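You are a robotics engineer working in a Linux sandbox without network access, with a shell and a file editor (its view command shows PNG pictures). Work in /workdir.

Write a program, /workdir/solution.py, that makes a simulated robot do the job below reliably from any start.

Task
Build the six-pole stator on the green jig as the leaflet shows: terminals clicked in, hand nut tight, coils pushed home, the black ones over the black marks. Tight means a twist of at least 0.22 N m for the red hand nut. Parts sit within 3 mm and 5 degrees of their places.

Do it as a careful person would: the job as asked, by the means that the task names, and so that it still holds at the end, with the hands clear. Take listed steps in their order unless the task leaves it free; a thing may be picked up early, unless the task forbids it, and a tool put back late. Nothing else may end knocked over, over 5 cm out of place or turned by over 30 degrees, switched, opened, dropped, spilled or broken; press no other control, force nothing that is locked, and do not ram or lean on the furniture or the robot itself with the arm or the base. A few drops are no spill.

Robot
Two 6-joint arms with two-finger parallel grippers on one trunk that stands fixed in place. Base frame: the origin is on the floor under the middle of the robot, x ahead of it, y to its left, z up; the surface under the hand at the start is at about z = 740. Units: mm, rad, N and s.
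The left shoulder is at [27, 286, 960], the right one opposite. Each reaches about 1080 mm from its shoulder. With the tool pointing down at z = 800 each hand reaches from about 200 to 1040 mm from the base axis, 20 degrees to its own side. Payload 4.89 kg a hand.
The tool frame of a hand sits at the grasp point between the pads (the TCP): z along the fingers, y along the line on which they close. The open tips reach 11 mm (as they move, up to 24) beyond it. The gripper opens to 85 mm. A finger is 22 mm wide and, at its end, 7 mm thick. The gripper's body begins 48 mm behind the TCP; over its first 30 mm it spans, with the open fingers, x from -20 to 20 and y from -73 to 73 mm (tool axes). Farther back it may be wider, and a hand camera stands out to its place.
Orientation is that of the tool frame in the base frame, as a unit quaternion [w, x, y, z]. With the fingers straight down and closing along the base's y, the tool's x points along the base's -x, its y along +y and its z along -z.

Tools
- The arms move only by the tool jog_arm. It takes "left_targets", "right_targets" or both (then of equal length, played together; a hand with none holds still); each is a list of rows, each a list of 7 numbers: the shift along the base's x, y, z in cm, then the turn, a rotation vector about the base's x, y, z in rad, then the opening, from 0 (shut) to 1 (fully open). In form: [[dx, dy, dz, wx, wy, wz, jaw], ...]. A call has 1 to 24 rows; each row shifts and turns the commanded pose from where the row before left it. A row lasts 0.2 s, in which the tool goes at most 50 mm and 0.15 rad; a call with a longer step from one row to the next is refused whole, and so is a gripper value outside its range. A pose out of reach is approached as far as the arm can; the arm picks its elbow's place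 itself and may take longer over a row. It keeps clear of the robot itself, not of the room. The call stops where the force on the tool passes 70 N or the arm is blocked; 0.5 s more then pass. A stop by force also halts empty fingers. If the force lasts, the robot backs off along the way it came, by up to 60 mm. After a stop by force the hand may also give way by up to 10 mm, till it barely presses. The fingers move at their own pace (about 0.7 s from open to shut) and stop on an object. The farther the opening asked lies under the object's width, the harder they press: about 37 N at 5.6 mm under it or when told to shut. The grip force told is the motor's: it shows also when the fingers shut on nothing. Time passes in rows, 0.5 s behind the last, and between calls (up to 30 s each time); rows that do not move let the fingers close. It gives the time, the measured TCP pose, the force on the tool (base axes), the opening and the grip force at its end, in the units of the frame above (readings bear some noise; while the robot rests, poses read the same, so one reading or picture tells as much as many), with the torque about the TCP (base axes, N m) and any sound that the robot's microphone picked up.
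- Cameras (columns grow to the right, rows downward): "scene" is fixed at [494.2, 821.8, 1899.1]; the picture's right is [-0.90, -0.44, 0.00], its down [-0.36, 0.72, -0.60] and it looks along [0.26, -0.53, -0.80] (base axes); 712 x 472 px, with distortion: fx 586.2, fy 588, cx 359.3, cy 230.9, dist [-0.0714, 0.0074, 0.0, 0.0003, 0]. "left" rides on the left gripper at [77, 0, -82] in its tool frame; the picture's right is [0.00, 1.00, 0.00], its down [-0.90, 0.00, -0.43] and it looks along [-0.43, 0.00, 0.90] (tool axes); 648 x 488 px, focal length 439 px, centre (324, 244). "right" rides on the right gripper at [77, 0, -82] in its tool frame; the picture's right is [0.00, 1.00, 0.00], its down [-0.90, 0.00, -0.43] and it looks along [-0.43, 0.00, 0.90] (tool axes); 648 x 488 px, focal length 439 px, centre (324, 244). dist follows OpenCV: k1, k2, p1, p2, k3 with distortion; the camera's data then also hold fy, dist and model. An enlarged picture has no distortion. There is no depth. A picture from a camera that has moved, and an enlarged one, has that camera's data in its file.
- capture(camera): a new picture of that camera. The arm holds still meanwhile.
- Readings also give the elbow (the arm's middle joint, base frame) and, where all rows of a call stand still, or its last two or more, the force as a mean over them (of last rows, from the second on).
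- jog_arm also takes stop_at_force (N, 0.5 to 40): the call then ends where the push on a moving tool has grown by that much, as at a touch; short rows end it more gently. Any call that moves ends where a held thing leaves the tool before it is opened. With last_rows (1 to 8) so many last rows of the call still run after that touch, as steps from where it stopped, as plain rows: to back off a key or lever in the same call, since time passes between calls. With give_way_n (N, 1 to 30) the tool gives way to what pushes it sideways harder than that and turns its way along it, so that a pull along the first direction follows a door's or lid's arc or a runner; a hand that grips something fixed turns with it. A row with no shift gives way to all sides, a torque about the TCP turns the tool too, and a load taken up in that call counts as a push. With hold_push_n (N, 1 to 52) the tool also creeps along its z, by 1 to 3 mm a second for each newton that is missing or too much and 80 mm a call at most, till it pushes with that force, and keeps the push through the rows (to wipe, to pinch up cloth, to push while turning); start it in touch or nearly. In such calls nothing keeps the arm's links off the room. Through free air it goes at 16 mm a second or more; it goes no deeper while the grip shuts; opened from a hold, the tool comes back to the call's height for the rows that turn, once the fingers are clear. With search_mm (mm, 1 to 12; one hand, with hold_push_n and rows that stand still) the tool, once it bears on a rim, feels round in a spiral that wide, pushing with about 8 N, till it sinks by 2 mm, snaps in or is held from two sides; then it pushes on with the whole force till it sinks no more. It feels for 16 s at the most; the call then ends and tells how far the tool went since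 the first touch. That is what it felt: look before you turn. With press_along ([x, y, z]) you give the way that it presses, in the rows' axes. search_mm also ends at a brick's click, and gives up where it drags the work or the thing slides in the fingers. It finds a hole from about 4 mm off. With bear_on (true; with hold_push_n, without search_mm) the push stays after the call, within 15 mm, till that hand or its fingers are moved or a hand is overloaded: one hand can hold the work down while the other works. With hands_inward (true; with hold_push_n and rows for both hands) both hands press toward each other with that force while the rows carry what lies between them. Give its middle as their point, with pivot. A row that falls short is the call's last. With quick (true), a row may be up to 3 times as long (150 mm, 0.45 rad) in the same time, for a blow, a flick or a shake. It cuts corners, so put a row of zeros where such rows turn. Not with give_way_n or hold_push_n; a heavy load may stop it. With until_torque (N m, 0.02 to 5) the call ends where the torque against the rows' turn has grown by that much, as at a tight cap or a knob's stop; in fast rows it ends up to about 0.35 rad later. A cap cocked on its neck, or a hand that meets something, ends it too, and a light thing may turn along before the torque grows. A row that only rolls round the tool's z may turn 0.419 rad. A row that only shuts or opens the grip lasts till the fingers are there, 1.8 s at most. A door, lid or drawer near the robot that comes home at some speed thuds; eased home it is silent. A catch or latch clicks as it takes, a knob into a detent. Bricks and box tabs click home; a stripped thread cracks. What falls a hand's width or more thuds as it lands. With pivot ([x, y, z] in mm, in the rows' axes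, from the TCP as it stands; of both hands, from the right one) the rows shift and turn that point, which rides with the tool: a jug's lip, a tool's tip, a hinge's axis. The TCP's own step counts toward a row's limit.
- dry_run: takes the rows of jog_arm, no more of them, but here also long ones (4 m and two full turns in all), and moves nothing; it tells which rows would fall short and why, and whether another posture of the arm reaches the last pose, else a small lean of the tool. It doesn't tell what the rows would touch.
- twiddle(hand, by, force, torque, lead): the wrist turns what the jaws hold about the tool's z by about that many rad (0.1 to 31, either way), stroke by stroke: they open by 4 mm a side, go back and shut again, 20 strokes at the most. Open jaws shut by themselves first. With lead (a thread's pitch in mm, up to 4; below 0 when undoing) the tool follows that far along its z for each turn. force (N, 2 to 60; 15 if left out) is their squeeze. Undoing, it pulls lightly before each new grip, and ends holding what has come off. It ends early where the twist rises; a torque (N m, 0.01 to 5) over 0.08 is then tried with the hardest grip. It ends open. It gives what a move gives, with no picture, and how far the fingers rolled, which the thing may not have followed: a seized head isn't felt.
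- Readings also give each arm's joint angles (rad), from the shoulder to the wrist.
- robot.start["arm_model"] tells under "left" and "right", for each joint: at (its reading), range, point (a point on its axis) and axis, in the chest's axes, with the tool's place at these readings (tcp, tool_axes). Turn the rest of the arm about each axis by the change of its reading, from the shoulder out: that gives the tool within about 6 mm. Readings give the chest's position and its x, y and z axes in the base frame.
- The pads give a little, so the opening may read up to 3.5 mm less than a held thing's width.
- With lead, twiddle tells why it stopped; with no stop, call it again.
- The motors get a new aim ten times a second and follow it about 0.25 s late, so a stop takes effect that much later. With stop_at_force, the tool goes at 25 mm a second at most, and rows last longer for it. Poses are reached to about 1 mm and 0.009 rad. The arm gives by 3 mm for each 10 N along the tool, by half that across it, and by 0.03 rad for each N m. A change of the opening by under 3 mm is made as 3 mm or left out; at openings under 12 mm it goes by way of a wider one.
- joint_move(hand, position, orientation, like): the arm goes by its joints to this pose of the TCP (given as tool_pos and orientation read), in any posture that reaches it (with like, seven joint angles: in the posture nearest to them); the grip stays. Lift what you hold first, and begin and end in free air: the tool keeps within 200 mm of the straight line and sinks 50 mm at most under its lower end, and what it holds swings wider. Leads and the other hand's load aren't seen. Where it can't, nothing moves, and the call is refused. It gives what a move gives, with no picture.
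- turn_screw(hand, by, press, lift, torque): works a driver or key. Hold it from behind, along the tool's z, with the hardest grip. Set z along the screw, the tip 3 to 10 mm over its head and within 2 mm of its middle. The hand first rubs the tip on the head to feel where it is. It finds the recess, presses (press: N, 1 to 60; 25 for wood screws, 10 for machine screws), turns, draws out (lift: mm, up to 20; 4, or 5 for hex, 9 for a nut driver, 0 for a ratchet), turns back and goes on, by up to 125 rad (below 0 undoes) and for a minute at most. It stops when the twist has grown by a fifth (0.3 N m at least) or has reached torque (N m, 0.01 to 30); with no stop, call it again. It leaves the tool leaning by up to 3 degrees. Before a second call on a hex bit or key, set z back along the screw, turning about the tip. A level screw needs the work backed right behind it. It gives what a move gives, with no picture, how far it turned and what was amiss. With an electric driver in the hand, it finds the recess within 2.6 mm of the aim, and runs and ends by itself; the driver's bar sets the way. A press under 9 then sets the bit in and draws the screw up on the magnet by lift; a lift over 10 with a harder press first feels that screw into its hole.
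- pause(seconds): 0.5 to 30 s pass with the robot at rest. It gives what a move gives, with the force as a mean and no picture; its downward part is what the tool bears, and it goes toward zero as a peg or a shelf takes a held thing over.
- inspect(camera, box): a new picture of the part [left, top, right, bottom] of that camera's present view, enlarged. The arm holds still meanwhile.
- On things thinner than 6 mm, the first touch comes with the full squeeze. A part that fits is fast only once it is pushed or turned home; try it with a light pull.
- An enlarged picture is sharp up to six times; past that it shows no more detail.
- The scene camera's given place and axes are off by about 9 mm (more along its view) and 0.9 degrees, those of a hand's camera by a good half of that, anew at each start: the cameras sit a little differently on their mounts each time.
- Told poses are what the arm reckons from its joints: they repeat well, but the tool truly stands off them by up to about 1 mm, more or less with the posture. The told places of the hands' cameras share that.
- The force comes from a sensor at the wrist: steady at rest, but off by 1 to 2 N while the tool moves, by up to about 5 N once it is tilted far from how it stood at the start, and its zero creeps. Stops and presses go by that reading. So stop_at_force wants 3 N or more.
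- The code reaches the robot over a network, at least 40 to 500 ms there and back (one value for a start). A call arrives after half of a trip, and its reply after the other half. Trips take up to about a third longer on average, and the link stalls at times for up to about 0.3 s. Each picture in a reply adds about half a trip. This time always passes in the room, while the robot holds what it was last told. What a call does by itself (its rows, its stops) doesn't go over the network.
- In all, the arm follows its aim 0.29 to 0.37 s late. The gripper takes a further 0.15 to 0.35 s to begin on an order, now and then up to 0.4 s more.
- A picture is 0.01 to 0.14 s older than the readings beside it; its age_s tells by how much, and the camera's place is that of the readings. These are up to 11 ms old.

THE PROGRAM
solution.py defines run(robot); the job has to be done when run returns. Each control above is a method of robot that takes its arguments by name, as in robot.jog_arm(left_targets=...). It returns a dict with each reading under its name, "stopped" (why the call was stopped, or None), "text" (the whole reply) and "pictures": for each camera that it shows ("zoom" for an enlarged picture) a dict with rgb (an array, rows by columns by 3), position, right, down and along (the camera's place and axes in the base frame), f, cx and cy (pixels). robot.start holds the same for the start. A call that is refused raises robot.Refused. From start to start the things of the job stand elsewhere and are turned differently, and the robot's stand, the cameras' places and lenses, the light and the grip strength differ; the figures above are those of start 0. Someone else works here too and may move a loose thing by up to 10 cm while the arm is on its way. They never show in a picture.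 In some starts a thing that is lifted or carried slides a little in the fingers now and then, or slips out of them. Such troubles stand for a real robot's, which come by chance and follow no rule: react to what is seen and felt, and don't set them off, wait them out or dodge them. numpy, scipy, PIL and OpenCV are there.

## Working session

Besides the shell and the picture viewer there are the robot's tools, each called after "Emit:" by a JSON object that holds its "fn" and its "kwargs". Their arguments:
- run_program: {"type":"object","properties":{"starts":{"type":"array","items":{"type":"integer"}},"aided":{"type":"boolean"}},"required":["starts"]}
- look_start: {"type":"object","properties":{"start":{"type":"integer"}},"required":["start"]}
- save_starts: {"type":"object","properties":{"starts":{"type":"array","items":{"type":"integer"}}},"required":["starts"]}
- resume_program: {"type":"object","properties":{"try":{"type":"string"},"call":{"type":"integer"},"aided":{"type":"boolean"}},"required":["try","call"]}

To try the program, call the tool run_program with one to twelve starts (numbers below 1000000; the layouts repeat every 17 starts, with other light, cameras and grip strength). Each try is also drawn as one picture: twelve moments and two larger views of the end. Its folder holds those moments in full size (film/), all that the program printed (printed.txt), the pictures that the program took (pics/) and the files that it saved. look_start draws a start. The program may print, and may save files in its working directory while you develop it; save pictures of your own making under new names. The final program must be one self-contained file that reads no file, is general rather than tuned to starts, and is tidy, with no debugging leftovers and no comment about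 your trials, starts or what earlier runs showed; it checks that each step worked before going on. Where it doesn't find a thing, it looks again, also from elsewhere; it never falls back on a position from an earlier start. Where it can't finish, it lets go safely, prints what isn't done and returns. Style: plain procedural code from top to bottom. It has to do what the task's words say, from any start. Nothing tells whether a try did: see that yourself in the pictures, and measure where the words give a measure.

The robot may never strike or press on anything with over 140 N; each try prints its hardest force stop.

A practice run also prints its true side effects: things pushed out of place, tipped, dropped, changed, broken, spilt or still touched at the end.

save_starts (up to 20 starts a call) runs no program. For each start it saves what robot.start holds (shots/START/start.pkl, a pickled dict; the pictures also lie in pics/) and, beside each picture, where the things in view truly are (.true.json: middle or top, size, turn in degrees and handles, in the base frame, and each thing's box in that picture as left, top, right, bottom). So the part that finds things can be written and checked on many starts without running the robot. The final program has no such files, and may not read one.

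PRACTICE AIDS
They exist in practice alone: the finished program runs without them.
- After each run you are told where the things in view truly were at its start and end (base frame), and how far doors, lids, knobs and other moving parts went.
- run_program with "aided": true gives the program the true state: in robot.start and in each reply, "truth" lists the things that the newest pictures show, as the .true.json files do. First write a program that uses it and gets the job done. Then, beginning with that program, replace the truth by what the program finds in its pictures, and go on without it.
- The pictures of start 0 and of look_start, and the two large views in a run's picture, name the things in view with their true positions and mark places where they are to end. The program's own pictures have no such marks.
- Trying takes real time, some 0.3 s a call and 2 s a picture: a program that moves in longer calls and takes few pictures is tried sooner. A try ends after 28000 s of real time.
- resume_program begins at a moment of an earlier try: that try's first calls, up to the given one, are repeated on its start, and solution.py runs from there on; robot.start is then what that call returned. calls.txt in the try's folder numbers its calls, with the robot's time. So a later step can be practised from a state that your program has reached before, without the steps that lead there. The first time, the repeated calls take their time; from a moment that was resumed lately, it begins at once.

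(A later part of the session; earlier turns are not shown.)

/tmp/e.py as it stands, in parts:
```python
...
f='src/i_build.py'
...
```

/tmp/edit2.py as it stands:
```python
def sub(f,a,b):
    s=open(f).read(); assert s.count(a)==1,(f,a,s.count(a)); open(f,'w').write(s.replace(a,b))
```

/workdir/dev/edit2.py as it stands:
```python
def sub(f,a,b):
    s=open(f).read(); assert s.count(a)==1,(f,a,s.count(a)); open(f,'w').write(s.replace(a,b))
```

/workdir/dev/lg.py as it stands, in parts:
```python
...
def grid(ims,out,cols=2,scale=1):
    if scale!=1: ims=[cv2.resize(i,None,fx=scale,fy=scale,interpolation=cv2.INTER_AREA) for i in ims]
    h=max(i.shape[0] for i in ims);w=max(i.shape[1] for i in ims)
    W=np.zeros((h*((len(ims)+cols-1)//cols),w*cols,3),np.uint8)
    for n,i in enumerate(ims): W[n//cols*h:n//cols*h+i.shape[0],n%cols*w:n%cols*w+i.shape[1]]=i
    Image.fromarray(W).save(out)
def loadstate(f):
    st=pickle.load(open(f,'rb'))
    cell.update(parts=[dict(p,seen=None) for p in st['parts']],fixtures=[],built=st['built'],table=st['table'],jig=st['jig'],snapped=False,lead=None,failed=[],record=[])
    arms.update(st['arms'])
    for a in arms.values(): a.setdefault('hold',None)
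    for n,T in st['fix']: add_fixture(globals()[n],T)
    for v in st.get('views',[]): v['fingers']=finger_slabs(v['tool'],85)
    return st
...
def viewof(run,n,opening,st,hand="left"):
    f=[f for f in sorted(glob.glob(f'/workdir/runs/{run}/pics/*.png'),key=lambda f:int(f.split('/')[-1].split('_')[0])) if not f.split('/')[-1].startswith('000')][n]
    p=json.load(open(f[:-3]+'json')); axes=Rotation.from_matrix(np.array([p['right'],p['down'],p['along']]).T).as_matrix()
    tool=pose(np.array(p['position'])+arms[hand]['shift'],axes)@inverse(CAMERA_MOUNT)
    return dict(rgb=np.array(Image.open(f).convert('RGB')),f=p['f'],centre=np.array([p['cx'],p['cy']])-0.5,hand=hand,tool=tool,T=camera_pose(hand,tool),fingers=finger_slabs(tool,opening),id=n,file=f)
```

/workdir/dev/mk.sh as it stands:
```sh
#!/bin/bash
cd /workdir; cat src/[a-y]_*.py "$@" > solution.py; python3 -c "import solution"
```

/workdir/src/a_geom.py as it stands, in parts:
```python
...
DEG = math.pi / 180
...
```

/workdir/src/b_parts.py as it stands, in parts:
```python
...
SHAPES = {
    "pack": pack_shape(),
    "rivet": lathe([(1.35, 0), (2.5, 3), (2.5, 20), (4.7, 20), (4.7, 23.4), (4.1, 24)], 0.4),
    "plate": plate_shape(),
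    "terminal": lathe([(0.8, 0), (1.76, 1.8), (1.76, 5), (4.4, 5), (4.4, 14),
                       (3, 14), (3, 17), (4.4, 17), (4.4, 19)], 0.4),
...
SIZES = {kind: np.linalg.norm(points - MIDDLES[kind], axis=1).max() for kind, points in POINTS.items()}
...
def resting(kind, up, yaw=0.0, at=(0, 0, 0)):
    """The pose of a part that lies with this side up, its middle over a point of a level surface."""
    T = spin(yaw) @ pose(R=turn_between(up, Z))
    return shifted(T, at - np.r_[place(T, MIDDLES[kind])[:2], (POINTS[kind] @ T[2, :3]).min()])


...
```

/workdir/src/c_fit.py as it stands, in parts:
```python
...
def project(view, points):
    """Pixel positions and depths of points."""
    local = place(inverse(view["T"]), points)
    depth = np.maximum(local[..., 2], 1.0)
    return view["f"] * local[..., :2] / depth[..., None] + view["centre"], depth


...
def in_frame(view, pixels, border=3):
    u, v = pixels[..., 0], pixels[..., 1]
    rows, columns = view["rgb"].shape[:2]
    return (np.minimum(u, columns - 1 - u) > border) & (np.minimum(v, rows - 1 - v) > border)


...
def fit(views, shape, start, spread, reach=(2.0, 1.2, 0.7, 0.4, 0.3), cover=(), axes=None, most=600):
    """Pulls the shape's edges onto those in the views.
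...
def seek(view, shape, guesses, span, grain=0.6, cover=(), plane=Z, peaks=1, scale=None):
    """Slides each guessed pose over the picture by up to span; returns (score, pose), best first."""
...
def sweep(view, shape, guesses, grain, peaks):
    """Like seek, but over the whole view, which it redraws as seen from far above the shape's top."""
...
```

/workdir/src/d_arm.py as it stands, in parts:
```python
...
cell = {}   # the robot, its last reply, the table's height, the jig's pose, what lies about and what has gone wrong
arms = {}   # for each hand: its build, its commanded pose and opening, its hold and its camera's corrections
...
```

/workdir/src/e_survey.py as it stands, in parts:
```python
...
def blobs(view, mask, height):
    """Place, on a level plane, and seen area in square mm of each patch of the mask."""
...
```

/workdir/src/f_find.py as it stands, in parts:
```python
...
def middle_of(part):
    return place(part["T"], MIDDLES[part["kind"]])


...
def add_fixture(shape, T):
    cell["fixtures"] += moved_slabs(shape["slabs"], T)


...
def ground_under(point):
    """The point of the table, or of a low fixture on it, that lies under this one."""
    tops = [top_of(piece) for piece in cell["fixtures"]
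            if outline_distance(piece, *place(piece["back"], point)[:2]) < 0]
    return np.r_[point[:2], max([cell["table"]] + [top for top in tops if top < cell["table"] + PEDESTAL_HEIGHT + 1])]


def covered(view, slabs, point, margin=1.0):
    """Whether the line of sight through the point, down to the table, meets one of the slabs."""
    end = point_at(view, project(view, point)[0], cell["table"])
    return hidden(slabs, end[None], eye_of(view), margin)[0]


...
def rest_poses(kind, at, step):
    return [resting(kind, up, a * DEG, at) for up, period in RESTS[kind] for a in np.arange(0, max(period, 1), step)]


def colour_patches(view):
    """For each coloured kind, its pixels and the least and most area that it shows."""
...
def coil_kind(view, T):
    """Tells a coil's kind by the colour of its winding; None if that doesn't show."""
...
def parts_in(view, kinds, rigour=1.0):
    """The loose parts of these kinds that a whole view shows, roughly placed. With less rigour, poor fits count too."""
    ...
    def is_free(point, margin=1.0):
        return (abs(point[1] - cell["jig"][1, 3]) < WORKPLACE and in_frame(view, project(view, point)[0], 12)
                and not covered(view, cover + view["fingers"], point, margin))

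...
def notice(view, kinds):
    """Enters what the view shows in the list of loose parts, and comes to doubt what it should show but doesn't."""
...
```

```bash
cd /workdir; cat > /tmp/t5.py <<'EOF'
exec(open('/workdir/dev/lg.py').read())
np.set_printoptions(precision=2,suppress=True,linewidth=200)
run='045_start84'
st=loadstate(f'runs/{run}/st/00.pkl')
v=viewof(run,22,85,st,'right'); print(v['file'], arms['right']['mount'][:3,3], arms['right']['shift'])
cell['parts']=[]
for up in (Z,X):
    guesses=[resting('collar',up,a*DEG,cell['table']*Z) for a in range(0,1 if up is Z else 180,10)]
    for score,T in sweep(v,SHAPES['collar'],guesses,1.5,4)[:12]:
        P,share=fit([v],SHAPES['collar'],T,(3,3,.5,.01,.01,.1),(SIZES['collar']/10+.5,1.5,1.0),[],most=200)
        print(up,round(score,2),T[:3,3],round(share,2))
for p in parts_in(v,SHAPES): print(p['kind'],middle_of(p),p['share'])
EOF
python3 /tmp/t5.py; sed -n 1,166p src/c_fit.py
```

```text
/workdir/runs/045_start84/pics/066_right.png [-8.93  7.24 -7.57] [-1.39 -1.18  1.13]
[0. 0. 1.] 0.57 [ 632.41 -391.81  740.87] 0.75
[0. 0. 1.] 0.43 [ 612.87 -154.34  740.87] 0.44
[0. 0. 1.] 0.37 [ 477.6  -261.05  740.87] 0.45
[0. 0. 1.] 0.36 [ 703.05 -310.65  740.87] 0.45
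[1. 0. 0.] 0.51 [ 735.35 -452.55  756.87] 0.0
[1. 0. 0.] 0.5 [ 753.37 -458.56  756.87] 0.0
[1. 0. 0.] 0.48 [677.69  -7.8  756.87] 0.0
[1. 0. 0.] 0.48 [ 761.46 -144.94  756.87] 0.47
[1. 0. 0.] 0.48 [ 774.41 -466.07  756.87] 0.0
[1. 0. 0.] 0.48 [ 781.92 -490.11  756.87] 0.0
[1. 0. 0.] 0.47 [664.17 -25.83 756.87] 0.0
[1. 0. 0.] 0.46 [851.6  -38.27 756.87] 0.25
[1. 0. 0.] 0.46 [ 740.42 -134.42  756.87] 0.4
[1. 0. 0.] 0.46 [761.46 -84.84 756.87] 0.37
[1. 0. 0.] 0.45 [652.15 -40.85 756.87] 0.0
[1. 0. 0.] 0.44 [ 785.   -490.84  756.87] 0.0
plate [ 702.7  -310.47  757.85] 0.8022598870056498
nut [ 611.55 -156.12  751.33] 0.7372881355932204
copper coil [ 478.82 -258.04  754.31] 0.7815126050420168
copper coil [ 546.94 -120.14  755.34] 0.8602941176470589
copper coil [ 611.73 -265.74  755.38] 0.7131147540983607
copper coil [ 680.94 -158.99  755.36] 0.680327868852459


# ----------------------------------------------------------------------------
# Matching shapes with pictures. A view is a picture with its camera's pose.
# ----------------------------------------------------------------------------

def eye_of(view):
    return view["T"][:3, 3]


def project(view, points):
    """Pixel positions and depths of points."""
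    local = place(inverse(view["T"]), points)
    depth = np.maximum(local[..., 2], 1.0)
    return view["f"] * local[..., :2] / depth[..., None] + view["centre"], depth


def point_at(view, pixel, height):
    """Where the ray through a pixel meets a level plane."""
    ray = view["T"][:3, :3] @ np.r_[(np.asarray(pixel) - view["centre"]) / view["f"], 1.0]
    return eye_of(view) + ray * (height - view["T"][2, 3]) / min(ray[2], -1e-3)


def in_frame(view, pixels, border=3):
    u, v = pixels[..., 0], pixels[..., 1]
    rows, columns = view["rgb"].shape[:2]
    return (np.minimum(u, columns - 1 - u) > border) & (np.minimum(v, rows - 1 - v) > border)


def visible_edges(view, shape, T, cover=(), most=600):
    """Points and tangents, in the shape's frame, of the edges that the view shows."""
    eye = place(inverse(T), eye_of(view))
    points, tangents, side1, side2 = shape["edges"].reshape(-1, 4, 3).transpose(1, 0, 2)
    rays = unit(eye - points)
    face1, face2, bend = dot(rays, side1), dot(rays, side2), dot(side1, side2)
    keep = (face1 * face2 < 0) | (((bend < 0.85) | (bend > 0.99999)) & (face1 > 0) & (face2 > 0))
    keep = np.flatnonzero(keep & (np.abs(dot(rays, tangents)) < 0.95))
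    keep = keep[in_frame(view, project(view, place(T, points[keep]))[0])]
    keep = keep[np.linspace(0, len(keep) - 1, min(len(keep), most)).astype(int)]
    keep = keep[~hidden(shape["slabs"], points[keep] + 0.25 * unit(side1[keep] + side2[keep]) + 0.3 * rays[keep], eye)]
    keep = keep[~hidden(view["fingers"] + list(cover), place(T, points[keep]), eye_of(view), 0.7)]
    return points[keep], tangents[keep]


def edge_normals(view, T, points, tangents):
    pixels, depth = project(view, place(T, points))
    along = unit(project(view, place(T, points + 0.1 * tangents))[0] - pixels)
    return pixels, np.c_[-along[:, 1], along[:, 0]], depth


def smooth_image(view):
    if "smooth" not in view:
        view["smooth"] = cv2.GaussianBlur(view["rgb"].astype(np.float32), (0, 0), 0.7)
    return view["smooth"]


def edge_offsets(view, pixels, normals, reach):
    """How far along each normal the likeliest edge lies, in pixels, and how sure it is (0 to 1)."""
    steps = np.arange(-math.ceil(reach) - 2, math.ceil(reach) + 2.1, 0.5)
    profile = 0
    for aside in (-1.5, 0.0, 1.5):
        spots = (pixels + aside * normals[:, ::-1] * [1, -1])[:, None] + steps[:, None] * normals[:, None]
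        profile = profile + cv2.remap(smooth_image(view), spots.astype(np.float32), None, cv2.INTER_CUBIC,
                                      borderMode=cv2.BORDER_REPLICATE) / 3
    change = profile[:, 3:] - profile[:, :-3]
    slope = np.sqrt(dot(change, change)) / 1.5
    middle = slope[:, 1:-1]
    at = (steps[3:] + steps[:-3])[1:-1] / 2
    peak = (middle >= slope[:, :-2]) & (middle > slope[:, 2:])
    merit = peak * np.sqrt(middle) * np.exp(-(at / reach) ** 2)
    best, row = merit.argmax(1), np.arange(len(pixels))
    before, here, after = slope[row, best], slope[row, best + 1], slope[row, best + 2]
    fraction = np.clip(0.5 * (before - after) / np.minimum(before - 2 * here + after, -1e-6), -0.5, 0.5)
    return at[best] + 0.5 * fraction, peak[row, best] * np.clip((here - 2.0) / 6.0, 0, 1)


def fit(views, shape, start, spread, reach=(2.0, 1.2, 0.7, 0.4, 0.3), cover=(), axes=None, most=600):
    """Pulls the shape's edges onto those in the views.

    spread tells how far the pose may leave start: three shifts and three turns, along axes.
    Returns the pose and the share of the visible edges that were found.
    """
    T, axes = start.copy(), np.eye(3) if axes is None else axes
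    stiffness = np.diag(1 / np.asarray(spread, float) ** 2)
    share = 0.0
    for width in reach:
        marks = []
        for view in views:
            points, tangents = visible_edges(view, shape, T, cover, most)
            if len(points) < 8:
                continue
            pixels, normals, depth = edge_normals(view, T, points, tangents)
            pixel_reach = max(1.6, width * view["f"] / np.median(depth))
            offsets, sure = edge_offsets(view, pixels, normals, pixel_reach)
            marks.append((view, points, normals, pixels + offsets[:, None] * normals, sure, pixel_reach))
        if not marks:
            return start, 0.0
        for _ in range(3):
            away = np.r_[(T[:3, 3] - start[:3, 3]) @ axes, turn_of(T[:3, :3] @ start[:3, :3].T) @ axes]
            left, right, found = stiffness.copy(), -stiffness @ away, []
            for view, points, normals, targets, sure, pixel_reach in marks:
                world = place(T, points)
                pixels, depth = project(view, world)
                miss = dot(targets - pixels, normals)
                slant = dot(view["centre"] - pixels, normals)
                pull = (np.c_[view["f"] * normals, slant] / depth[:, None]) @ view["T"][:3, :3].T
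                rows = np.c_[pull @ axes, np.cross(world - T[:3, 3], pull) @ axes]
                scale = max(0.5, 0.35 * pixel_reach)
                weight = 0.15 * sure / (1 + (miss / scale) ** 2) ** 2 / scale ** 2
                left += rows.T @ (rows * weight[:, None])
                right += rows.T @ (weight * miss)
                found.append((sure > 0.15) & (np.abs(miss) < np.maximum(0.9, 0.2 * view["f"] / depth)))
            step = np.linalg.solve(left, right)
            T = pose(T[:3, 3] + axes @ step[:3], turn(axes @ step[3:]) @ T[:3, :3])
        share = np.concatenate(found).sum() / max(40, sum(map(len, found)))
    return T, share


def edge_maps(view, scale):
    """For eight directions, how clearly an edge runs through each pixel of the shrunk picture."""
    if view.get("scale") != scale:
        small = cv2.resize(view["rgb"].astype(np.float32), None, fx=scale, fy=scale, interpolation=cv2.INTER_AREA)
        small = cv2.GaussianBlur(small, (0, 0), 0.6)
        dx, dy = cv2.Sobel(small, -1, 1, 0) / 8, cv2.Sobel(small, -1, 0, 1) / 8
        xx, xy, yy = dot(dx, dx), dot(dx, dy), dot(dy, dy)
        strength = np.sqrt(xx + yy)
        strength = np.maximum(strength - 2.0, 0) / (strength + 6.0)
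        cosine, sine = (xx - yy) / (xx + yy + 1e-6), 2 * xy / (xx + yy + 1e-6)
        agree = [0.5 + 0.5 * math.cos(a) * cosine + 0.5 * math.sin(a) * sine for a in np.arange(8) * math.pi / 4]
        maps = [cv2.GaussianBlur(strength * np.square(share * share), (0, 0), 0.6) for share in agree]
        view.update(scale=scale, maps=maps)
    return view["maps"]


def seek_scale(view, point, grain):
    """How much the picture may be shrunk for a pixel to span this grain at the point."""
    return min(1.0, round(project(view, point)[1] / view["f"] / grain, 2))


def seek(view, shape, guesses, span, grain=0.6, cover=(), plane=Z, peaks=1, scale=None):
    """Slides each guessed pose over the picture by up to span; returns (score, pose), best first."""
    scale = scale or seek_scale(view, guesses[0][:3, 3], grain)
    room = math.ceil(span * view["f"] / project(view, guesses[0][:3, 3])[1] * scale)
    padded = [cv2.copyMakeBorder(m, *[room + 1] * 4, cv2.BORDER_CONSTANT, value=0) for m in edge_maps(view, scale)]
    results = []
    for T in guesses:
        points, tangents = visible_edges(view, shape, T, (), 240)
        shown = ~hidden(cover, place(T, points), eye_of(view), 0.7)
        if shown.sum() < 12:
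            continue
        pixels, normals, _ = edge_normals(view, T, points[shown], tangents[shown])
        cells = np.round((pixels + 0.5) * scale + 0.5).astype(int)
        kinds = np.round(np.arctan2(normals[:, 1], normals[:, 0]) * 8 / math.pi).astype(int) % 8
        total = np.zeros((2 * room + 1, 2 * room + 1), np.float32)
        for (u, v), k in zip(cells, kinds):
            total += padded[k][v:v + 2 * room + 1, u:u + 2 * room + 1]
        for _ in range(peaks):
            v, u = np.unravel_index(total.argmax(), total.shape)
            pixel = project(view, T[:3, 3])[0] + np.array([u - room, v - room]) / scale
            ray = view["T"][:3, :3] @ np.r_[(pixel - view["centre"]) / view["f"], 1.0]
            at = eye_of(view) + ray * ((T[:3, 3] - eye_of(view)) @ plane) / (ray @ plane)
            results.append((total[v, u] / (len(cells) + 0.4 * np.sum(~shown) + 10), pose(at, T[:3, :3])))
            cv2.circle(total, (int(u), int(v)), 12, 0, -1)
    return sorted(results, key=lambda result: -result[0])
```

```bash
cd /workdir; cat > dev/t_survey.py <<'EOF'
exec(open('/workdir/dev/lg.py').read())
np.set_printoptions(precision=0,suppress=True,linewidth=200)
from collections import Counter
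want=dict(pack=3,rivet=3,terminal=3,plate=1,collar=1,nut=1); want['black coil']=2; want['copper coil']=4
for run in sys.argv[1:]:
    run=run.rstrip('/').split('/')[-1]
    st=loadstate(f'runs/{run}/st/00.pkl'); cell['fixtures']=[]
    for n,T in st['fix']:
        if n!='PEDESTAL': add_fixture(globals()[n],T)
    cell['parts']=[]
    files=[f for f in sorted(glob.glob(f'/workdir/runs/{run}/pics/*.png'),key=lambda f:int(f.split('/')[-1].split('_')[0])) if not f.split('/')[-1].startswith('000')]
    last=max(i for i,f in enumerate(files[:20]) if 'zoom' in f)
    for n in range(last+1,last+9):
        notice(viewof(run,n,85,st,'left' if 'left' in files[n] else 'right'),SHAPES)
    c=Counter(p['kind'] for p in cell['parts'])
    print(run,{k:c[k]-n for k,n in want.items() if c[k]!=n},[(middle_of(p)[:2]-cell['jig'][:2,3],round(p['share'],2)) for p in cell['parts'] if p['kind']=='collar'],flush=True)
EOF
python3 dev/t_survey.py runs/044_start7* runs/045_start8* > /tmp/a.txt &
sleep 3
python3 - <<'EOF'
exec(open('/workdir/dev/edit2.py').read())
sub('src/f_find.py','''                and not covered(view, cover + view["fingers"], point, margin))''','''                and not covered(view, cover, point, margin) and not covered(view, view["fingers"], point, margin ** 0.4))''')
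EOF
python3 dev/t_survey.py runs/044_start7* runs/045_start8* > /tmp/b.txt; wait; paste -d'\n' /tmp/a.txt /tmp/b.txt | sed 's/np.float64//g; s/array//g' | cut -c1-170
```

```text
044_start71 {} [(([ 227., -319.]), (0.81))]
044_start71 {} [(([ 227., -319.]), (0.81))]
044_start74 {'terminal': 1} [(([  17., -128.]), (0.88))]
044_start74 {'terminal': 1} [(([  17., -128.]), (0.88))]
044_start75 {'pack': -1, 'rivet': 1} [(([-161., -284.]), (0.85))]
044_start75 {'rivet': 1} [(([-161., -284.]), (0.85))]
044_start76 {'black coil': -1} [(([ 124., -300.]), (0.83))]
044_start76 {'black coil': -1} [(([ 124., -300.]), (0.82))]
044_start77 {} [(([-166., -309.]), (0.86))]
044_start77 {} [(([-166., -309.]), (0.86))]
044_start78 {'pack': -1} [(([-146., -242.]), (0.86))]
044_start78 {} [(([-146., -242.]), (0.86))]
044_start79 {'pack': -1} [(([  48., -282.]), (0.83))]
044_start79 {} [(([  48., -282.]), (0.83))]
045_start80 {} [(([128., -62.]), (0.86))]
045_start80 {} [(([128., -62.]), (0.86))]
045_start81 {} [(([122.,   8.]), (0.78))]
045_start81 {} [(([122.,   8.]), (0.78))]
045_start82 {'terminal': 1} [(([ -96., -398.]), (0.8))]
045_start82 {'terminal': 1} [(([ -96., -398.]), (0.8))]
045_start83 {'pack': -1} [(([129., -52.]), (0.83))]
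045_start83 {} [(([129., -52.]), (0.83))]
045_start84 {'collar': -1, 'black coil': -1} []
045_start84 {'black coil': -1} [(([ -35., -442.]), (0.75))]
045_start85 {'pack': -1} [(([  27., -107.]), (0.91))]
045_start85 {} [(([  27., -107.]), (0.91))]
045_start86 {} [(([-213.,  -46.]), (0.76))]
045_start86 {} [(([-213.,  -46.]), (0.76))]
045_start87 {} [(([ -28., -170.]), (0.83))]
045_start87 {} [(([ -28., -170.]), (0.83))]
045_start88 {} [(([ 226., -319.]), (0.96))]
045_start88 {} [(([ 226., -319.]), (0.96))]
045_start89 {'pack': -1, 'collar': 1} [(([  86., -105.]), (0.46)), (([ -84., -174.]), (0.81))]
045_start89 {'collar': 1} [(([  86., -105.]), (0.46)), (([ -84., -174.]), (0.81))]
```

```bash
cd /workdir; python3 - <<'EOF'
exec(open('/workdir/dev/edit2.py').read())
sub('src/f_find.py','''point, margin ** 0.4))''','''point, 2.0))''')
EOF
cat > /tmp/t6.py <<'EOF'
exec(open('/workdir/dev/lg.py').read())
np.set_printoptions(precision=2,suppress=True,linewidth=200)
ims=[]
for run,pts in (('045_start84',[(550,-1,754)]),('044_start76',[(941,9,754),(643,-257,754)])):
    st=loadstate(f'runs/{run}/st/00.pkl'); print([middle_of(p) for p in cell['parts'] if p['kind']=='black coil']); cell['parts']=[]
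    files=[f for f in sorted(glob.glob(f'/workdir/runs/{run}/pics/*.png'),key=lambda f:int(f.split('/')[-1].split('_')[0])) if not f.split('/')[-1].startswith('000')]
    last=max(i for i,f in enumerate(files[:20]) if 'zoom' in f)
    for n in range(last+1,last+9):
        v=viewof(run,n,85,st,'left' if 'left' in files[n] else 'right')
        for p in pts:
            p=np.array(p,float); px=project(v,p)[0]
            if in_frame(v,px,20) and not covered(v,v['fingers'],p):
                kind,mask,lo,hi=colour_patches(v)[3]
                b=[(q,round(a)) for q,a in blobs(v,mask,754) if math.dist(q,p)<25]
                out=[]
                for q,a in b:
                    for _,T in seek(v,SHAPES[kind],rest_poses(kind,ground_under(q),15),0.5*SIZES[kind]+8,max(.9,SIZES[kind]/16))[:3]:
                        T,s=fit([v],SHAPES[kind],T,(3,3,.5,.01,.01,.1),(SIZES[kind]/10+.5,1.5,1),[],most=200); out.append((round(s,2),coil_kind(v,T)))
                print(run,n,p,px,b,out)
                u,w=px.astype(int); im=cv2.copyMakeBorder(v['rgb'],40,40,40,40,0)[w:w+80,u:u+80]; ims.append(cv2.resize(im,None,fx=3,fy=3))
grid(ims,'/tmp/m.png',5)
EOF
python3 dev/t_survey.py runs/044_start7* runs/045_start8* > /tmp/c.txt & python3 /tmp/t6.py | sed 's/np.float64//g; s/array//g'; wait; diff /tmp/b.txt /tmp/c.txt
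```

```text
[([670.54, -65.02, 755.36])]
045_start84 18 [550.  -1. 754.] [212.42 260.14] [(([550.86,  10.39, 754.  ]), 156), (([546.47,  -5.72, 754.  ]), 467)] [((0.63), 'black coil'), ((0.48), 'black coil'), ((0.67), 'black coil'), ((0.68), 'black coil'), ((0.46), 'black coil'), ((0.5), 'black coil')]
045_start84 19 [550.  -1. 754.] [418.95 250.48] [(([544.5 ,  -8.98, 754.  ]), 41), (([551.69,   6.55, 754.  ]), 324)] [((0.68), 'black coil'), ((0.5), 'black coil'), ((0.52), None), ((0.66), 'black coil'), ((0.48), 'black coil'), ((0.44), None)]
[([940.94,   8.37, 755.26])]
044_start76 17 [941.   9. 754.] [174.4 289.9] [(([944.79,  10.28, 754.  ]), 510), (([933.71,   1.61, 754.  ]), 10)] [((0.56), 'black coil'), ((0.54), 'black coil'), ((0.47), 'black coil'), ((0.47), 'black coil'), ((0.53), 'black coil'), ((0.43), 'black coil')]
044_start76 19 [941.   9. 754.] [231.91 431.01] [(([936.09,   6.44, 754.  ]), 67), (([959.65,  11.56, 754.  ]), 203)] [((0.48), 'black coil'), ((0.56), 'black coil'), ((0.59), None), ((0.53), 'black coil'), ((0.65), None), ((0.64), None)]
044_start76 19 [ 643. -257.  754.] [94.37 46.7 ] [(([ 646.64, -257.69,  754.  ]), 572)] [((0.48), 'black coil'), ((0.55), 'black coil'), ((0.48), 'black coil')]
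044_start76 20 [941.   9. 754.] [365.4  258.58] [(([950.82,  10.32, 754.  ]), 300)] [((0.63), 'black coil'), ((0.52), 'black coil'), ((0.56), 'black coil')]
044_start76 21 [941.   9. 754.] [614.3 289.7] [(([947.33,   7.16, 754.  ]), 514), (([932.93,  10.35, 754.  ]), 21)] [((0.65), 'black coil'), ((0.48), 'black coil'), ((0.52), 'black coil'), ((0.65), 'black coil'), ((0.43), 'black coil'), ((0.43), 'black coil')]
044_start76 22 [ 643. -257.  754.] [345.25 194.57] [(([ 648.68, -256.53,  754.  ]), 356)] [((0.51), 'black coil'), ((0.37), 'black coil'), ((0.42), 'black coil')]
10c10
< 045_start82 {'terminal': 1} [(array([ -96., -398.]), np.float64(0.8))]
---
> 045_start82 {} [(array([ -96., -398.]), np.float64(0.8))]
```

View /tmp/m.png

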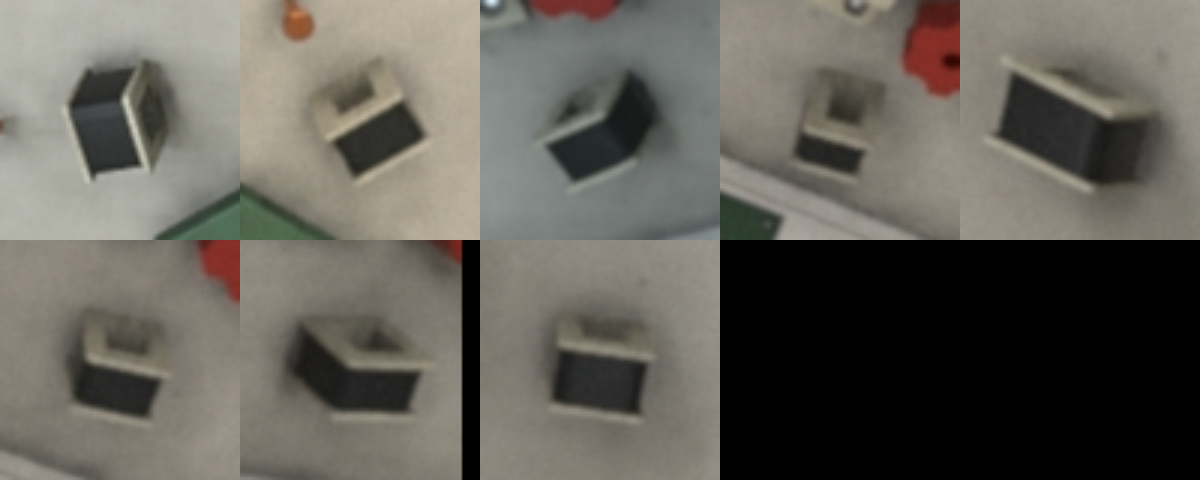

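```bash
cd /workdir; dev/mk.sh dev/dbg.py; awk 'length>120' src/*.py; df -h /workdir | tail -1; du -sh runs
```

```text
/dev/vda        252G   15G   67G  18% /
13G	runs
```

Emit:
{"fn": "run_program", "kwargs": {"starts": [90,91,92,93,94,95,96,97,98,99], "aided": true}}

```text
start 90: the program ran to its end; ended at 1894 s after 671 calls; force stops 0; side effects: none; picture: runs/046_start90/film.png
truly, at the start (base frame, mm): lamination pack middle [690.0, 335.0, 756.0], turned -78.0 degrees; lamination pack middle [720.0, 480.0, 756.0], turned -110.0 degrees; lamination pack middle [840.0, 395.0, 756.0], turned -82.0 degrees; copper rivet middle [747.0, -5.0, 752.0], turned -129.0 degrees; copper rivet middle [612.0, 204.0, 752.0], turned 101.0 degrees; copper rivet middle [829.0, 126.0, 752.0], turned 1.0 degrees; copper coil middle [590.0, 39.0, 754.0], turned 23.0 degrees; copper coil middle [889.0, -151.0, 754.0], turned 53.0 degrees; black coil middle [665.0, -82.0, 754.0], turned -24.0 degrees; copper coil middle [856.0, -269.0, 754.0], turned -5.0 degrees; copper coil middle [599.0, 253.0, 754.0], turned -123.0 degrees; black coil middle [939.0, -148.0, 754.0], turned -59.0 degrees; terminal plate middle [753.0, -211.0, 757.0], turned -79.0 degrees; clamp collar middle [853.0, 67.0, 750.0], turned -12.0 degrees; brass terminal middle [705.0, -10.0, 744.0], turned 146.0 degrees; brass terminal middle [742.0, 43.0, 744.0], turned -124.0 degrees
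truly, at the end (base frame, mm): lamination pack middle [720.0, 150.0, 787.0], turned -90.0 degrees; lamination pack middle [720.0, 150.0, 782.0], turned -90.0 degrees; lamination pack middle [720.0, 150.0, 791.0], turned -90.0 degrees; copper rivet middle [709.0, 168.0, 786.0], turned -136.0 degrees; copper rivet middle [709.0, 132.0, 786.0], turned 128.0 degrees; copper coil middle [754.0, 169.0, 786.0], turned 30.0 degrees; black coil middle [720.0, 112.0, 786.0], turned -90.0 degrees; copper coil middle [687.0, 169.0, 786.0], turned -30.0 degrees; copper coil middle [687.0, 131.0, 786.0], turned -150.0 degrees; black coil middle [720.0, 188.0, 786.0], turned -90.0 degrees; terminal plate middle [720.0, 150.0, 797.0], turned -90.0 degrees; clamp collar middle [720.0, 150.0, 810.0], turned -23.0 degrees; brass terminal middle [698.0, 150.0, 804.0], turned 156.0 degrees; brass terminal middle [730.0, 169.0, 804.0], turned -67.0 degrees; red hand nut middle [720.0, 150.0, 830.0], turned 154.0 degrees; magnet cage middle [720.0, -600.0, 753.0], turned -90.0 degrees
The stator is built.

start 91: the program ran to its end; ended at 1819 s after 716 calls; force stops 0; side effects: none; picture: runs/046_start91/film.png
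truly, at the start (base frame, mm): lamination pack middle [740.0, 185.0, 756.0], turned -78.0 degrees; lamination pack middle [770.0, 330.0, 756.0], turned -110.0 degrees; lamination pack middle [890.0, 245.0, 756.0], turned -82.0 degrees; copper rivet middle [702.0, -211.0, 752.0], turned 39.0 degrees; copper rivet middle [844.0, 106.0, 752.0], turned 48.0 degrees; copper rivet middle [932.0, 163.0, 752.0], turned -130.0 degrees; copper coil middle [877.0, -349.0, 754.0], turned -117.0 degrees; copper coil middle [977.0, -246.0, 754.0], turned 74.0 degrees; black coil middle [695.0, -335.0, 754.0], turned -147.0 degrees; copper coil middle [568.0, 61.0, 754.0], turned 139.0 degrees; copper coil middle [915.0, -9.0, 754.0], turned -173.0 degrees; black coil middle [904.0, -71.0, 754.0], turned 100.0 degrees; terminal plate middle [805.0, -360.0, 757.0], turned -75.0 degrees; clamp collar middle [788.0, -129.0, 750.0], turned -78.0 degrees; brass terminal middle [984.0, -332.0, 744.0], turned -172.0 degrees; brass terminal middle [877.0, 4.0, 744.0], turned 64.0 degrees
truly, at the end (base frame, mm): lamination pack middle [770.0, 0.0, 787.0], turned -90.0 degrees; lamination pack middle [770.0, 0.0, 782.0], turned -90.0 degrees; lamination pack middle [770.0, 0.0, 791.0], turned -90.0 degrees; copper rivet middle [759.0, 18.0, 786.0], turned -18.0 degrees; copper rivet middle [759.0, -19.0, 786.0], turned -87.0 degrees; copper coil middle [803.0, -19.0, 786.0], turned 150.0 degrees; copper coil middle [803.0, 19.0, 786.0], turned -150.0 degrees; black coil middle [770.0, -38.0, 786.0], turned -90.0 degrees; copper coil middle [737.0, -19.0, 786.0], turned -150.0 degrees; copper coil middle [737.0, 19.0, 786.0], turned 150.0 degrees; black coil middle [770.0, 38.0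, 786.0], turned -90.0 degrees; terminal plate middle [770.0, 0.0, 797.0], turned -90.0 degrees; clamp collar middle [770.0, -1.0, 810.0], turned -65.0 degrees; brass terminal middle [748.0, 0.0, 804.0], turned -178.0 degrees; brass terminal middle [780.0, -19.0, 804.0], turned -17.0 degrees; red hand nut middle [770.0, 0.0, 830.0], turned 164.0 degrees
The stator is built.

start 92: the program ran to its end; ended at 1854 s after 730 calls; force stops 0; side effects: none; picture: runs/046_start92/film.png
truly, at the start (base frame, mm): lamination pack middle [790.0, 385.0, 756.0], turned -78.0 degrees; lamination pack middle [820.0, 530.0, 756.0], turned -110.0 degrees; lamination pack middle [940.0, 445.0, 756.0], turned -82.0 degrees; copper rivet middle [871.0, 336.0, 752.0], turned -57.0 degrees; copper rivet middle [710.0, 184.0, 752.0], turned -105.0 degrees; copper rivet middle [940.0, 45.0, 757.0], turned 33.0 degrees; copper coil middle [967.0, -263.0, 754.0], turned 29.0 degrees; copper coil middle [694.0, 297.0, 754.0], turned 25.0 degrees; black coil middle [972.0, 193.0, 754.0], turned -164.0 degrees; copper coil middle [861.0, 23.0, 754.0], turned -167.0 degrees; copper coil middle [699.0, 60.0, 754.0], turned 89.0 degrees; black coil middle [898.0, -78.0, 754.0], turned -122.0 degrees; terminal plate middle [855.0, -160.0, 757.0], turned -75.0 degrees; clamp collar middle [660.0, -84.0, 750.0], turned 117.0 degrees; brass terminal middle [818.0, 42.0, 744.0], turned -131.0 degrees; brass terminal middle [910.0, 333.0, 744.0], turned -26.0 degrees
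truly, at the end (base frame, mm): lamination pack middle [820.0, 200.0, 791.0], turned -90.0 degrees; lamination pack middle [820.0, 200.0, 782.0], turned -90.0 degrees; lamination pack middle [820.0, 200.0, 787.0], turned -90.0 degrees; copper rivet middle [809.0, 218.0, 786.0], turned -139.0 degrees; copper rivet middle [809.0, 181.0, 786.0], turned 78.0 degrees; copper coil middle [787.0, 219.0, 786.0], turned -30.0 degrees; copper coil middle [854.0, 218.0, 786.0], turned 30.0 degrees; black coil middle [820.0, 162.0, 786.0], turned -90.0 degrees; copper coil middle [787.0, 181.0, 786.0], turned -150.0 degrees; copper coil middle [853.0, 181.0, 786.0], turned 150.0 degrees; black coil middle [821.0, 238.0, 786.0], turned 90.0 degrees; terminal plate middle [820.0, 200.0, 797.0], turned -89.0 degrees; clamp collar middle [820.0, 199.0, 810.0], turned 158.0 degrees; brass terminal middle [798.0, 199.0, 804.0], turned -165.0 degrees; brass terminal middle [830.0, 218.0, 804.0], turned 166.0 degrees; red hand nut middle [820.0, 200.0, 830.0], turned -33.0 degrees
The stator is built.

start 93: the program ran to its end; ended at 2196 s after 750 calls; force stops 0; side effects: none; picture: runs/046_start93/film.png
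truly, at the start (base frame, mm): lamination pack middle [740.0, 285.0, 756.0], turned -78.0 degrees; lamination pack middle [770.0, 430.0, 756.0], turned -110.0 degrees; lamination pack middle [890.0, 345.0, 756.0], turned -82.0 degrees; copper rivet middle [756.0, -120.0, 752.0], turned 108.0 degrees; copper rivet middle [860.0, 184.0, 752.0], turned -53.0 degrees; copper rivet middle [965.0, 457.0, 752.0], turned -69.0 degrees; copper coil middle [950.0, -261.0, 754.0], turned -46.0 degrees; copper coil middle [901.0, 91.0, 754.0], turned 143.0 degrees; black coil middle [941.0, 9.0, 754.0], turned 10.0 degrees; copper coil middle [846.0, -139.0, 754.0], turned -159.0 degrees; copper coil middle [606.0, -117.0, 754.0], turned -54.0 degrees; black coil middle [643.0, -257.0, 754.0], turned 5.0 degrees; terminal plate middle [806.0, -262.0, 757.0], turned -74.0 degrees; clamp collar middle [894.0, -200.0, 750.0], turned 59.0 degrees; brass terminal middle [862.0, 242.0, 744.0], turned -67.0 degrees; brass terminal middle [963.0, -115.0, 744.0], turned 121.0 degrees
truly, at the end (base frame, mm): lamination pack middle [770.0, 100.0, 791.0], turned -90.0 degrees; lamination pack middle [770.0, 100.0, 782.0], turned -90.0 degrees; lamination pack middle [770.0, 100.0, 787.0], turned -90.0 degrees; copper rivet middle [759.0, 82.0, 786.0], turned 176.0 degrees; copper rivet middle [759.0, 119.0, 786.0], turned -82.0 degrees; copper coil middle [736.0, 119.0, 786.0], turned -30.0 degrees; copper coil middle [737.0, 81.0, 786.0], turned -150.0 degrees; black coil middle [770.0, 62.0, 786.0], turned 90.0 degrees; copper coil middle [803.0, 119.0, 786.0], turned -150.0 degrees; copper coil middle [803.0, 81.0, 786.0], turned -30.0 degrees; black coil middle [770.0, 138.0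, 786.0], turned -90.0 degrees; terminal plate middle [770.0, 100.0, 797.0], turned -89.0 degrees; clamp collar middle [771.0, 100.0, 810.0], turned 84.0 degrees; brass terminal middle [780.0, 119.0, 804.0], turned -164.0 degrees; brass terminal middle [748.0, 100.0, 804.0], turned 162.0 degrees; red hand nut middle [770.0, 100.0, 830.0], turned 163.0 degrees
The stator is built.

start 94: the program ran to its end; ended at 1682 s after 675 calls; force stops 0; side effects: none; picture: runs/046_start94/film.png
truly, at the start (base frame, mm): lamination pack middle [590.0, 335.0, 756.0], turned -78.0 degrees; lamination pack middle [620.0, 480.0, 756.0], turned -110.0 degrees; lamination pack middle [740.0, 395.0, 756.0], turned -82.0 degrees; copper rivet middle [510.0, 201.0, 752.0], turned -119.0 degrees; copper rivet middle [608.0, -80.0, 752.0], turned -144.0 degrees; copper rivet middle [813.0, 14.0, 752.0], turned -175.0 degrees; copper coil middle [507.0, -88.0, 754.0], turned 113.0 degrees; copper coil middle [738.0, -166.0, 754.0], turned -93.0 degrees; black coil middle [799.0, -47.0, 754.0], turned 8.0 degrees; copper coil middle [708.0, 292.0, 754.0], turned -70.0 degrees; copper coil middle [717.0, -326.0, 754.0], turned -105.0 degrees; black coil middle [616.0, 18.0, 754.0], turned 33.0 degrees; terminal plate middle [655.0, -210.0, 757.0], turned -75.0 degrees; clamp collar middle [454.0, -159.0, 750.0], turned 56.0 degrees; brass terminal middle [631.0, -39.0, 744.0], turned 83.0 degrees; brass terminal middle [475.0, 125.0, 744.0], turned -170.0 degrees
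truly, at the end (base frame, mm): lamination pack middle [620.0, 150.0, 787.0], turned -90.0 degrees; lamination pack middle [620.0, 150.0, 782.0], turned -90.0 degrees; lamination pack middle [620.0, 150.0, 791.0], turned -90.0 degrees; copper rivet middle [609.0, 132.0, 786.0], turned -74.0 degrees; copper rivet middle [610.0, 168.0, 786.0], turned -130.0 degrees; copper coil middle [653.0, 169.0, 786.0], turned -150.0 degrees; copper coil middle [587.0, 168.0, 786.0], turned -30.0 degrees; black coil middle [620.0, 112.0, 786.0], turned -90.0 degrees; copper coil middle [587.0, 131.0, 786.0], turned 30.0 degrees; black coil middle [620.0, 188.0, 786.0], turned -90.0 degrees; terminal plate middle [620.0, 150.0, 797.0], turned -91.0 degrees; clamp collar middle [620.0, 150.0, 810.0], turned 103.0 degrees; brass terminal middle [598.0, 150.0, 804.0], turned 163.0 degrees; red hand nut middle [620.0, 150.0, 830.0], turned -142.0 degrees; magnet cage middle [620.0, -600.0, 753.0], turned -90.0 degrees; flywheel cup middle [595.0, -745.0, 757.0], turned -65.0 degrees
The stator is built.

start 95: the program ran to its end; ended at 2482 s after 829 calls; force stops 0; side effects: none; picture: runs/046_start95/film.png
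truly, at the start (base frame, mm): lamination pack middle [790.0, 335.0, 756.0], turned -78.0 degrees; lamination pack middle [820.0, 480.0, 756.0], turned -110.0 degrees; lamination pack middle [940.0, 395.0, 756.0], turned -82.0 degrees; copper rivet middle [709.0, 279.0, 752.0], turned -64.0 degrees; copper rivet middle [899.0, 167.0, 752.0], turned -108.0 degrees; copper rivet middle [860.0, -107.0, 752.0], turned -22.0 degrees; copper coil middle [859.0, 10.0, 754.0], turned -3.0 degrees; copper coil middle [637.0, 168.0, 754.0], turned -111.0 degrees; black coil middle [942.0, -248.0, 754.0], turned -14.0 degrees; copper coil middle [676.0, 51.0, 754.0], turned 43.0 degrees; copper coil middle [699.0, 128.0, 754.0], turned -70.0 degrees; black coil middle [923.0, 77.0, 754.0], turned -26.0 degrees; terminal plate middle [855.0, -210.0, 757.0], turned -75.0 degrees; clamp collar middle [674.0, -92.0, 750.0], turned -105.0 degrees; brass terminal middle [905.0, 252.0, 744.0], turned -161.0 degrees; brass terminal middle [987.0, 55.0, 744.0], turned 83.0 degrees
truly, at the end (base frame, mm): lamination pack middle [820.0, 150.0, 791.0], turned -90.0 degrees; lamination pack middle [820.0, 150.0, 782.0], turned -90.0 degrees; lamination pack middle [820.0, 150.0, 787.0], turned -90.0 degrees; copper rivet middle [809.0, 132.0, 786.0], turned -75.0 degrees; copper rivet middle [809.0, 168.0, 786.0], turned -100.0 degrees; copper coil middle [853.0, 132.0, 786.0], turned -30.0 degrees; copper coil middle [853.0, 169.0, 786.0], turned -150.0 degrees; black coil middle [820.0, 188.0, 786.0], turned -90.0 degrees; copper coil middle [787.0, 169.0, 786.0], turned -30.0 degrees; copper coil middle [787.0, 131.0, 786.0], turned 30.0 degrees; black coil middle [819.0,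 112.0, 786.0], turned -90.0 degrees; terminal plate middle [820.0, 150.0, 797.0], turned -89.0 degrees; clamp collar middle [820.0, 151.0, 810.0], turned -91.0 degrees; brass terminal middle [831.0, 132.0, 804.0], turned 168.0 degrees; brass terminal middle [798.0, 150.0, 804.0], turned 120.0 degrees; brass terminal middle [830.0, 169.0, 804.0], turned -150.0 degrees
The stator is built.

start 96: the program ran to its end; ended at 1936 s after 651 calls; force stops 0; side effects: none; picture: runs/046_start96/film.png
truly, at the start (base frame, mm): lamination pack middle [690.0, 385.0, 756.0], turned -78.0 degrees; lamination pack middle [720.0, 530.0, 756.0], turned -110.0 degrees; lamination pack middle [840.0, 445.0, 756.0], turned -82.0 degrees; copper rivet middle [604.0, 390.0, 752.0], turned -93.0 degrees; copper rivet middle [915.0, 122.0, 752.0], turned -93.0 degrees; copper rivet middle [917.0, 81.0, 752.0], turned 152.0 degrees; copper coil middle [757.0, 71.0, 754.0], turned -173.0 degrees; copper coil middle [886.0, -86.0, 754.0], turned -47.0 degrees; black coil middle [654.0, 20.0, 754.0], turned -101.0 degrees; copper coil middle [589.0, 200.0, 754.0], turned -120.0 degrees; copper coil middle [803.0, 350.0, 754.0], turned -47.0 degrees; black coil middle [639.0, -104.0, 754.0], turned 90.0 degrees; terminal plate middle [755.0, -160.0, 757.0], turned -75.0 degrees; clamp collar middle [767.0, -82.0, 750.0], turned 91.0 degrees; brass terminal middle [721.0, -36.0, 744.0], turned 30.0 degrees; brass terminal middle [818.0, -94.0, 744.0], turned -173.0 degrees
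truly, at the end (base frame, mm): lamination pack middle [720.0, 200.0, 791.0], turned -90.0 degrees; lamination pack middle [720.0, 200.0, 782.0], turned -90.0 degrees; lamination pack middle [720.0, 200.0, 787.0], turned -90.0 degrees; copper rivet middle [709.0, 218.0, 786.0], turned -139.0 degrees; copper rivet middle [741.0, 200.0, 786.0], turned -79.0 degrees; copper rivet middle [709.0, 181.0, 786.0], turned -152.0 degrees; copper coil middle [687.0, 181.0, 786.0], turned -150.0 degrees; copper coil middle [754.0, 181.0, 786.0], turned -30.0 degrees; black coil middle [720.0, 162.0, 786.0], turned -90.0 degrees; copper coil middle [753.0, 219.0, 786.0], turned -150.0 degrees; copper coil middle [687.0, 218.0, 786.0], turned -30.0 degrees; black coil middle [721.0, 238.0, 786.0], turned 90.0 degrees; terminal plate middle [720.0, 200.0, 797.0], turned -90.0 degrees; clamp collar middle [720.0, 200.0, 810.0], turned 113.0 degrees; brass terminal middle [698.0, 200.0, 804.0], turned 169.0 degrees; brass terminal middle [731.0, 181.0, 804.0], turned 176.0 degrees
The stator is built.

start 97: the program ran to its end; ended at 1754 s after 659 calls; force stops 0; side effects: none; picture: runs/046_start97/film.png
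truly, at the start (base frame, mm): lamination pack middle [740.0, 285.0, 756.0], turned -78.0 degrees; lamination pack middle [770.0, 430.0, 756.0], turned -110.0 degrees; lamination pack middle [890.0, 345.0, 756.0], turned -82.0 degrees; copper rivet middle [870.0, 201.0, 752.0], turned -28.0 degrees; copper rivet middle [852.0, 25.0, 752.0], turned -140.0 degrees; copper rivet middle [625.0, 73.0, 752.0], turned -40.0 degrees; copper coil middle [890.0, -239.0, 754.0], turned -30.0 degrees; copper coil middle [573.0, -21.0, 754.0], turned -65.0 degrees; black coil middle [774.0, -21.0, 754.0], turned -53.0 degrees; copper coil middle [906.0, -315.0, 754.0], turned 19.0 degrees; copper coil middle [827.0, -168.0, 754.0], turned 97.0 degrees; black coil middle [928.0, -174.0, 754.0], turned -94.0 degrees; terminal plate middle [805.0, -260.0, 757.0], turned -75.0 degrees; clamp collar middle [898.0, 38.0, 750.0], turned 51.0 degrees; brass terminal middle [850.0, -56.0, 749.0], turned -86.0 degrees; brass terminal middle [900.0, 104.0, 744.0], turned -83.0 degrees
truly, at the end (base frame, mm): lamination pack middle [770.0, 100.0, 787.0], turned -90.0 degrees; lamination pack middle [770.0, 99.0, 782.0], turned -90.0 degrees; lamination pack middle [770.0, 100.0, 791.0], turned -90.0 degrees; copper rivet middle [759.0, 118.0, 786.0], turned -45.0 degrees; copper rivet middle [759.0, 81.0, 786.0], turned -106.0 degrees; copper rivet middle [791.0, 99.0, 786.0], turned -32.0 degrees; copper coil middle [737.0, 119.0, 786.0], turned -30.0 degrees; copper coil middle [804.0, 81.0, 786.0], turned -30.0 degrees; black coil middle [770.0, 61.0, 786.0], turned -90.0 degrees; copper coil middle [804.0, 118.0, 786.0], turned 30.0 degrees; copper coil middle [737.0, 81.0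, 786.0], turned 30.0 degrees; black coil middle [770.0, 138.0, 786.0], turned 90.0 degrees; terminal plate middle [770.0, 100.0, 797.0], turned -90.0 degrees; clamp collar middle [769.0, 100.0, 810.0], turned 68.0 degrees; brass terminal middle [781.0, 118.0, 804.0], turned -135.0 degrees; brass terminal middle [781.0, 81.0, 804.0], turned 149.0 degrees
The stator is built.

start 98: the program ran to its end; ended at 1777 s after 701 calls; force stops 0; side effects: none; picture: runs/046_start98/film.png
truly, at the start (base frame, mm): lamination pack middle [640.0, 235.0, 756.0], turned -78.0 degrees; lamination pack middle [670.0, 380.0, 756.0], turned -110.0 degrees; lamination pack middle [790.0, 295.0, 756.0], turned -82.0 degrees; copper rivet middle [914.0, 289.0, 752.0], turned -110.0 degrees; copper rivet middle [471.0, 13.0, 752.0], turned -85.0 degrees; copper rivet middle [615.0, -137.0, 752.0], turned 136.0 degrees; copper coil middle [764.0, 149.0, 754.0], turned 10.0 degrees; copper coil middle [555.0, 28.0, 754.0], turned 101.0 degrees; black coil middle [691.0, -102.0, 754.0], turned -133.0 degrees; copper coil middle [423.0, -217.0, 754.0], turned 151.0 degrees; copper coil middle [471.0, 120.0, 754.0], turned 157.0 degrees; black coil middle [823.0, -224.0, 754.0], turned -137.0 degrees; terminal plate middle [705.0, -310.0, 757.0], turned -75.0 degrees; clamp collar middle [792.0, 57.0, 750.0], turned 36.0 degrees; brass terminal middle [527.0, 68.0, 744.0], turned -172.0 degrees; brass terminal middle [835.0, -319.0, 744.0], turned 178.0 degrees
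truly, at the end (base frame, mm): lamination pack middle [670.0, 50.0, 787.0], turned -90.0 degrees; lamination pack middle [670.0, 50.0, 782.0], turned -90.0 degrees; lamination pack middle [670.0, 50.0, 791.0], turned -90.0 degrees; copper rivet middle [660.0, 31.0, 786.0], turned -24.0 degrees; copper rivet middle [659.0, 68.0, 786.0], turned -80.0 degrees; copper coil middle [703.0, 69.0, 786.0], turned 30.0 degrees; copper coil middle [703.0, 31.0, 786.0], turned 150.0 degrees; black coil middle [670.0, 88.0, 786.0], turned 90.0 degrees; copper coil middle [637.0, 69.0, 786.0], turned -30.0 degrees; copper coil middle [637.0, 31.0, 786.0], turned -150.0 degrees; black coil middle [670.0, 12.0, 786.0], turned -90.0 degrees; terminal plate middle [670.0, 50.0, 797.0], turned -90.0 degrees; clamp collar middle [670.0, 50.0, 810.0], turned 46.0 degrees; brass terminal middle [648.0, 50.0, 804.0], turned 159.0 degrees; brass terminal middle [680.0, 31.0, 804.0], turned 152.0 degrees; red hand nut middle [670.0, 50.0, 830.0], turned -87.0 degrees
The stator is built.

start 99: the program ran to its end; ended at 1722 s after 637 calls; force stops 0; side effects: none; picture: runs/046_start99/film.png
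truly, at the start (base frame, mm): lamination pack middle [640.0, 235.0, 756.0], turned -78.0 degrees; lamination pack middle [670.0, 380.0, 756.0], turned -110.0 degrees; lamination pack middle [790.0, 295.0, 756.0], turned -82.0 degrees; copper rivet middle [810.0, 121.0, 757.0], turned -46.0 degrees; copper rivet middle [757.0, 178.0, 752.0], turned -60.0 degrees; copper rivet middle [849.0, -127.0, 752.0], turned 131.0 degrees; copper coil middle [677.0, -227.0, 754.0], turned -140.0 degrees; copper coil middle [615.0, -86.0, 754.0], turned 108.0 degrees; black coil middle [685.0, -106.0, 754.0], turned -159.0 degrees; copper coil middle [545.0, 96.0, 754.0], turned 15.0 degrees; copper coil middle [626.0, -217.0, 754.0], turned 77.0 degrees; black coil middle [595.0, -291.0, 754.0], turned -16.0 degrees; terminal plate middle [705.0, -310.0, 757.0], turned -75.0 degrees; clamp collar middle [574.0, -348.0, 750.0], turned 163.0 degrees; brass terminal middle [604.0, -401.0, 744.0], turned -1.0 degrees; brass terminal middle [635.0, 133.0, 744.0], turned 175.0 degrees
truly, at the end (base frame, mm): lamination pack middle [670.0, 50.0, 791.0], turned -90.0 degrees; lamination pack middle [670.0, 50.0, 782.0], turned -90.0 degrees; lamination pack middle [670.0, 50.0, 787.0], turned -90.0 degrees; copper rivet middle [659.0, 68.0, 786.0], turned -67.0 degrees; copper rivet middle [659.0, 31.0, 786.0], turned 163.0 degrees; copper coil middle [637.0, 69.0, 786.0], turned 150.0 degrees; copper coil middle [703.0, 68.0, 786.0], turned -150.0 degrees; black coil middle [670.0, 88.0, 786.0], turned 90.0 degrees; copper coil middle [637.0, 31.0, 786.0], turned 30.0 degrees; black coil middle [670.0, 11.0, 786.0], turned -90.0 degrees; terminal plate middle [670.0, 50.0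, 797.0], turned -90.0 degrees; clamp collar middle [670.0, 50.0, 810.0], turned -153.0 degrees; brass terminal middle [648.0, 49.0, 804.0], turned 154.0 degrees; brass terminal middle [680.0, 68.0, 804.0], turned -151.0 degrees; red hand nut middle [670.0, 50.0, 830.0], turned -142.0 degrees; magnet cage middle [670.0, -700.0, 753.0], turned -90.0 degrees
The stator is built.
```

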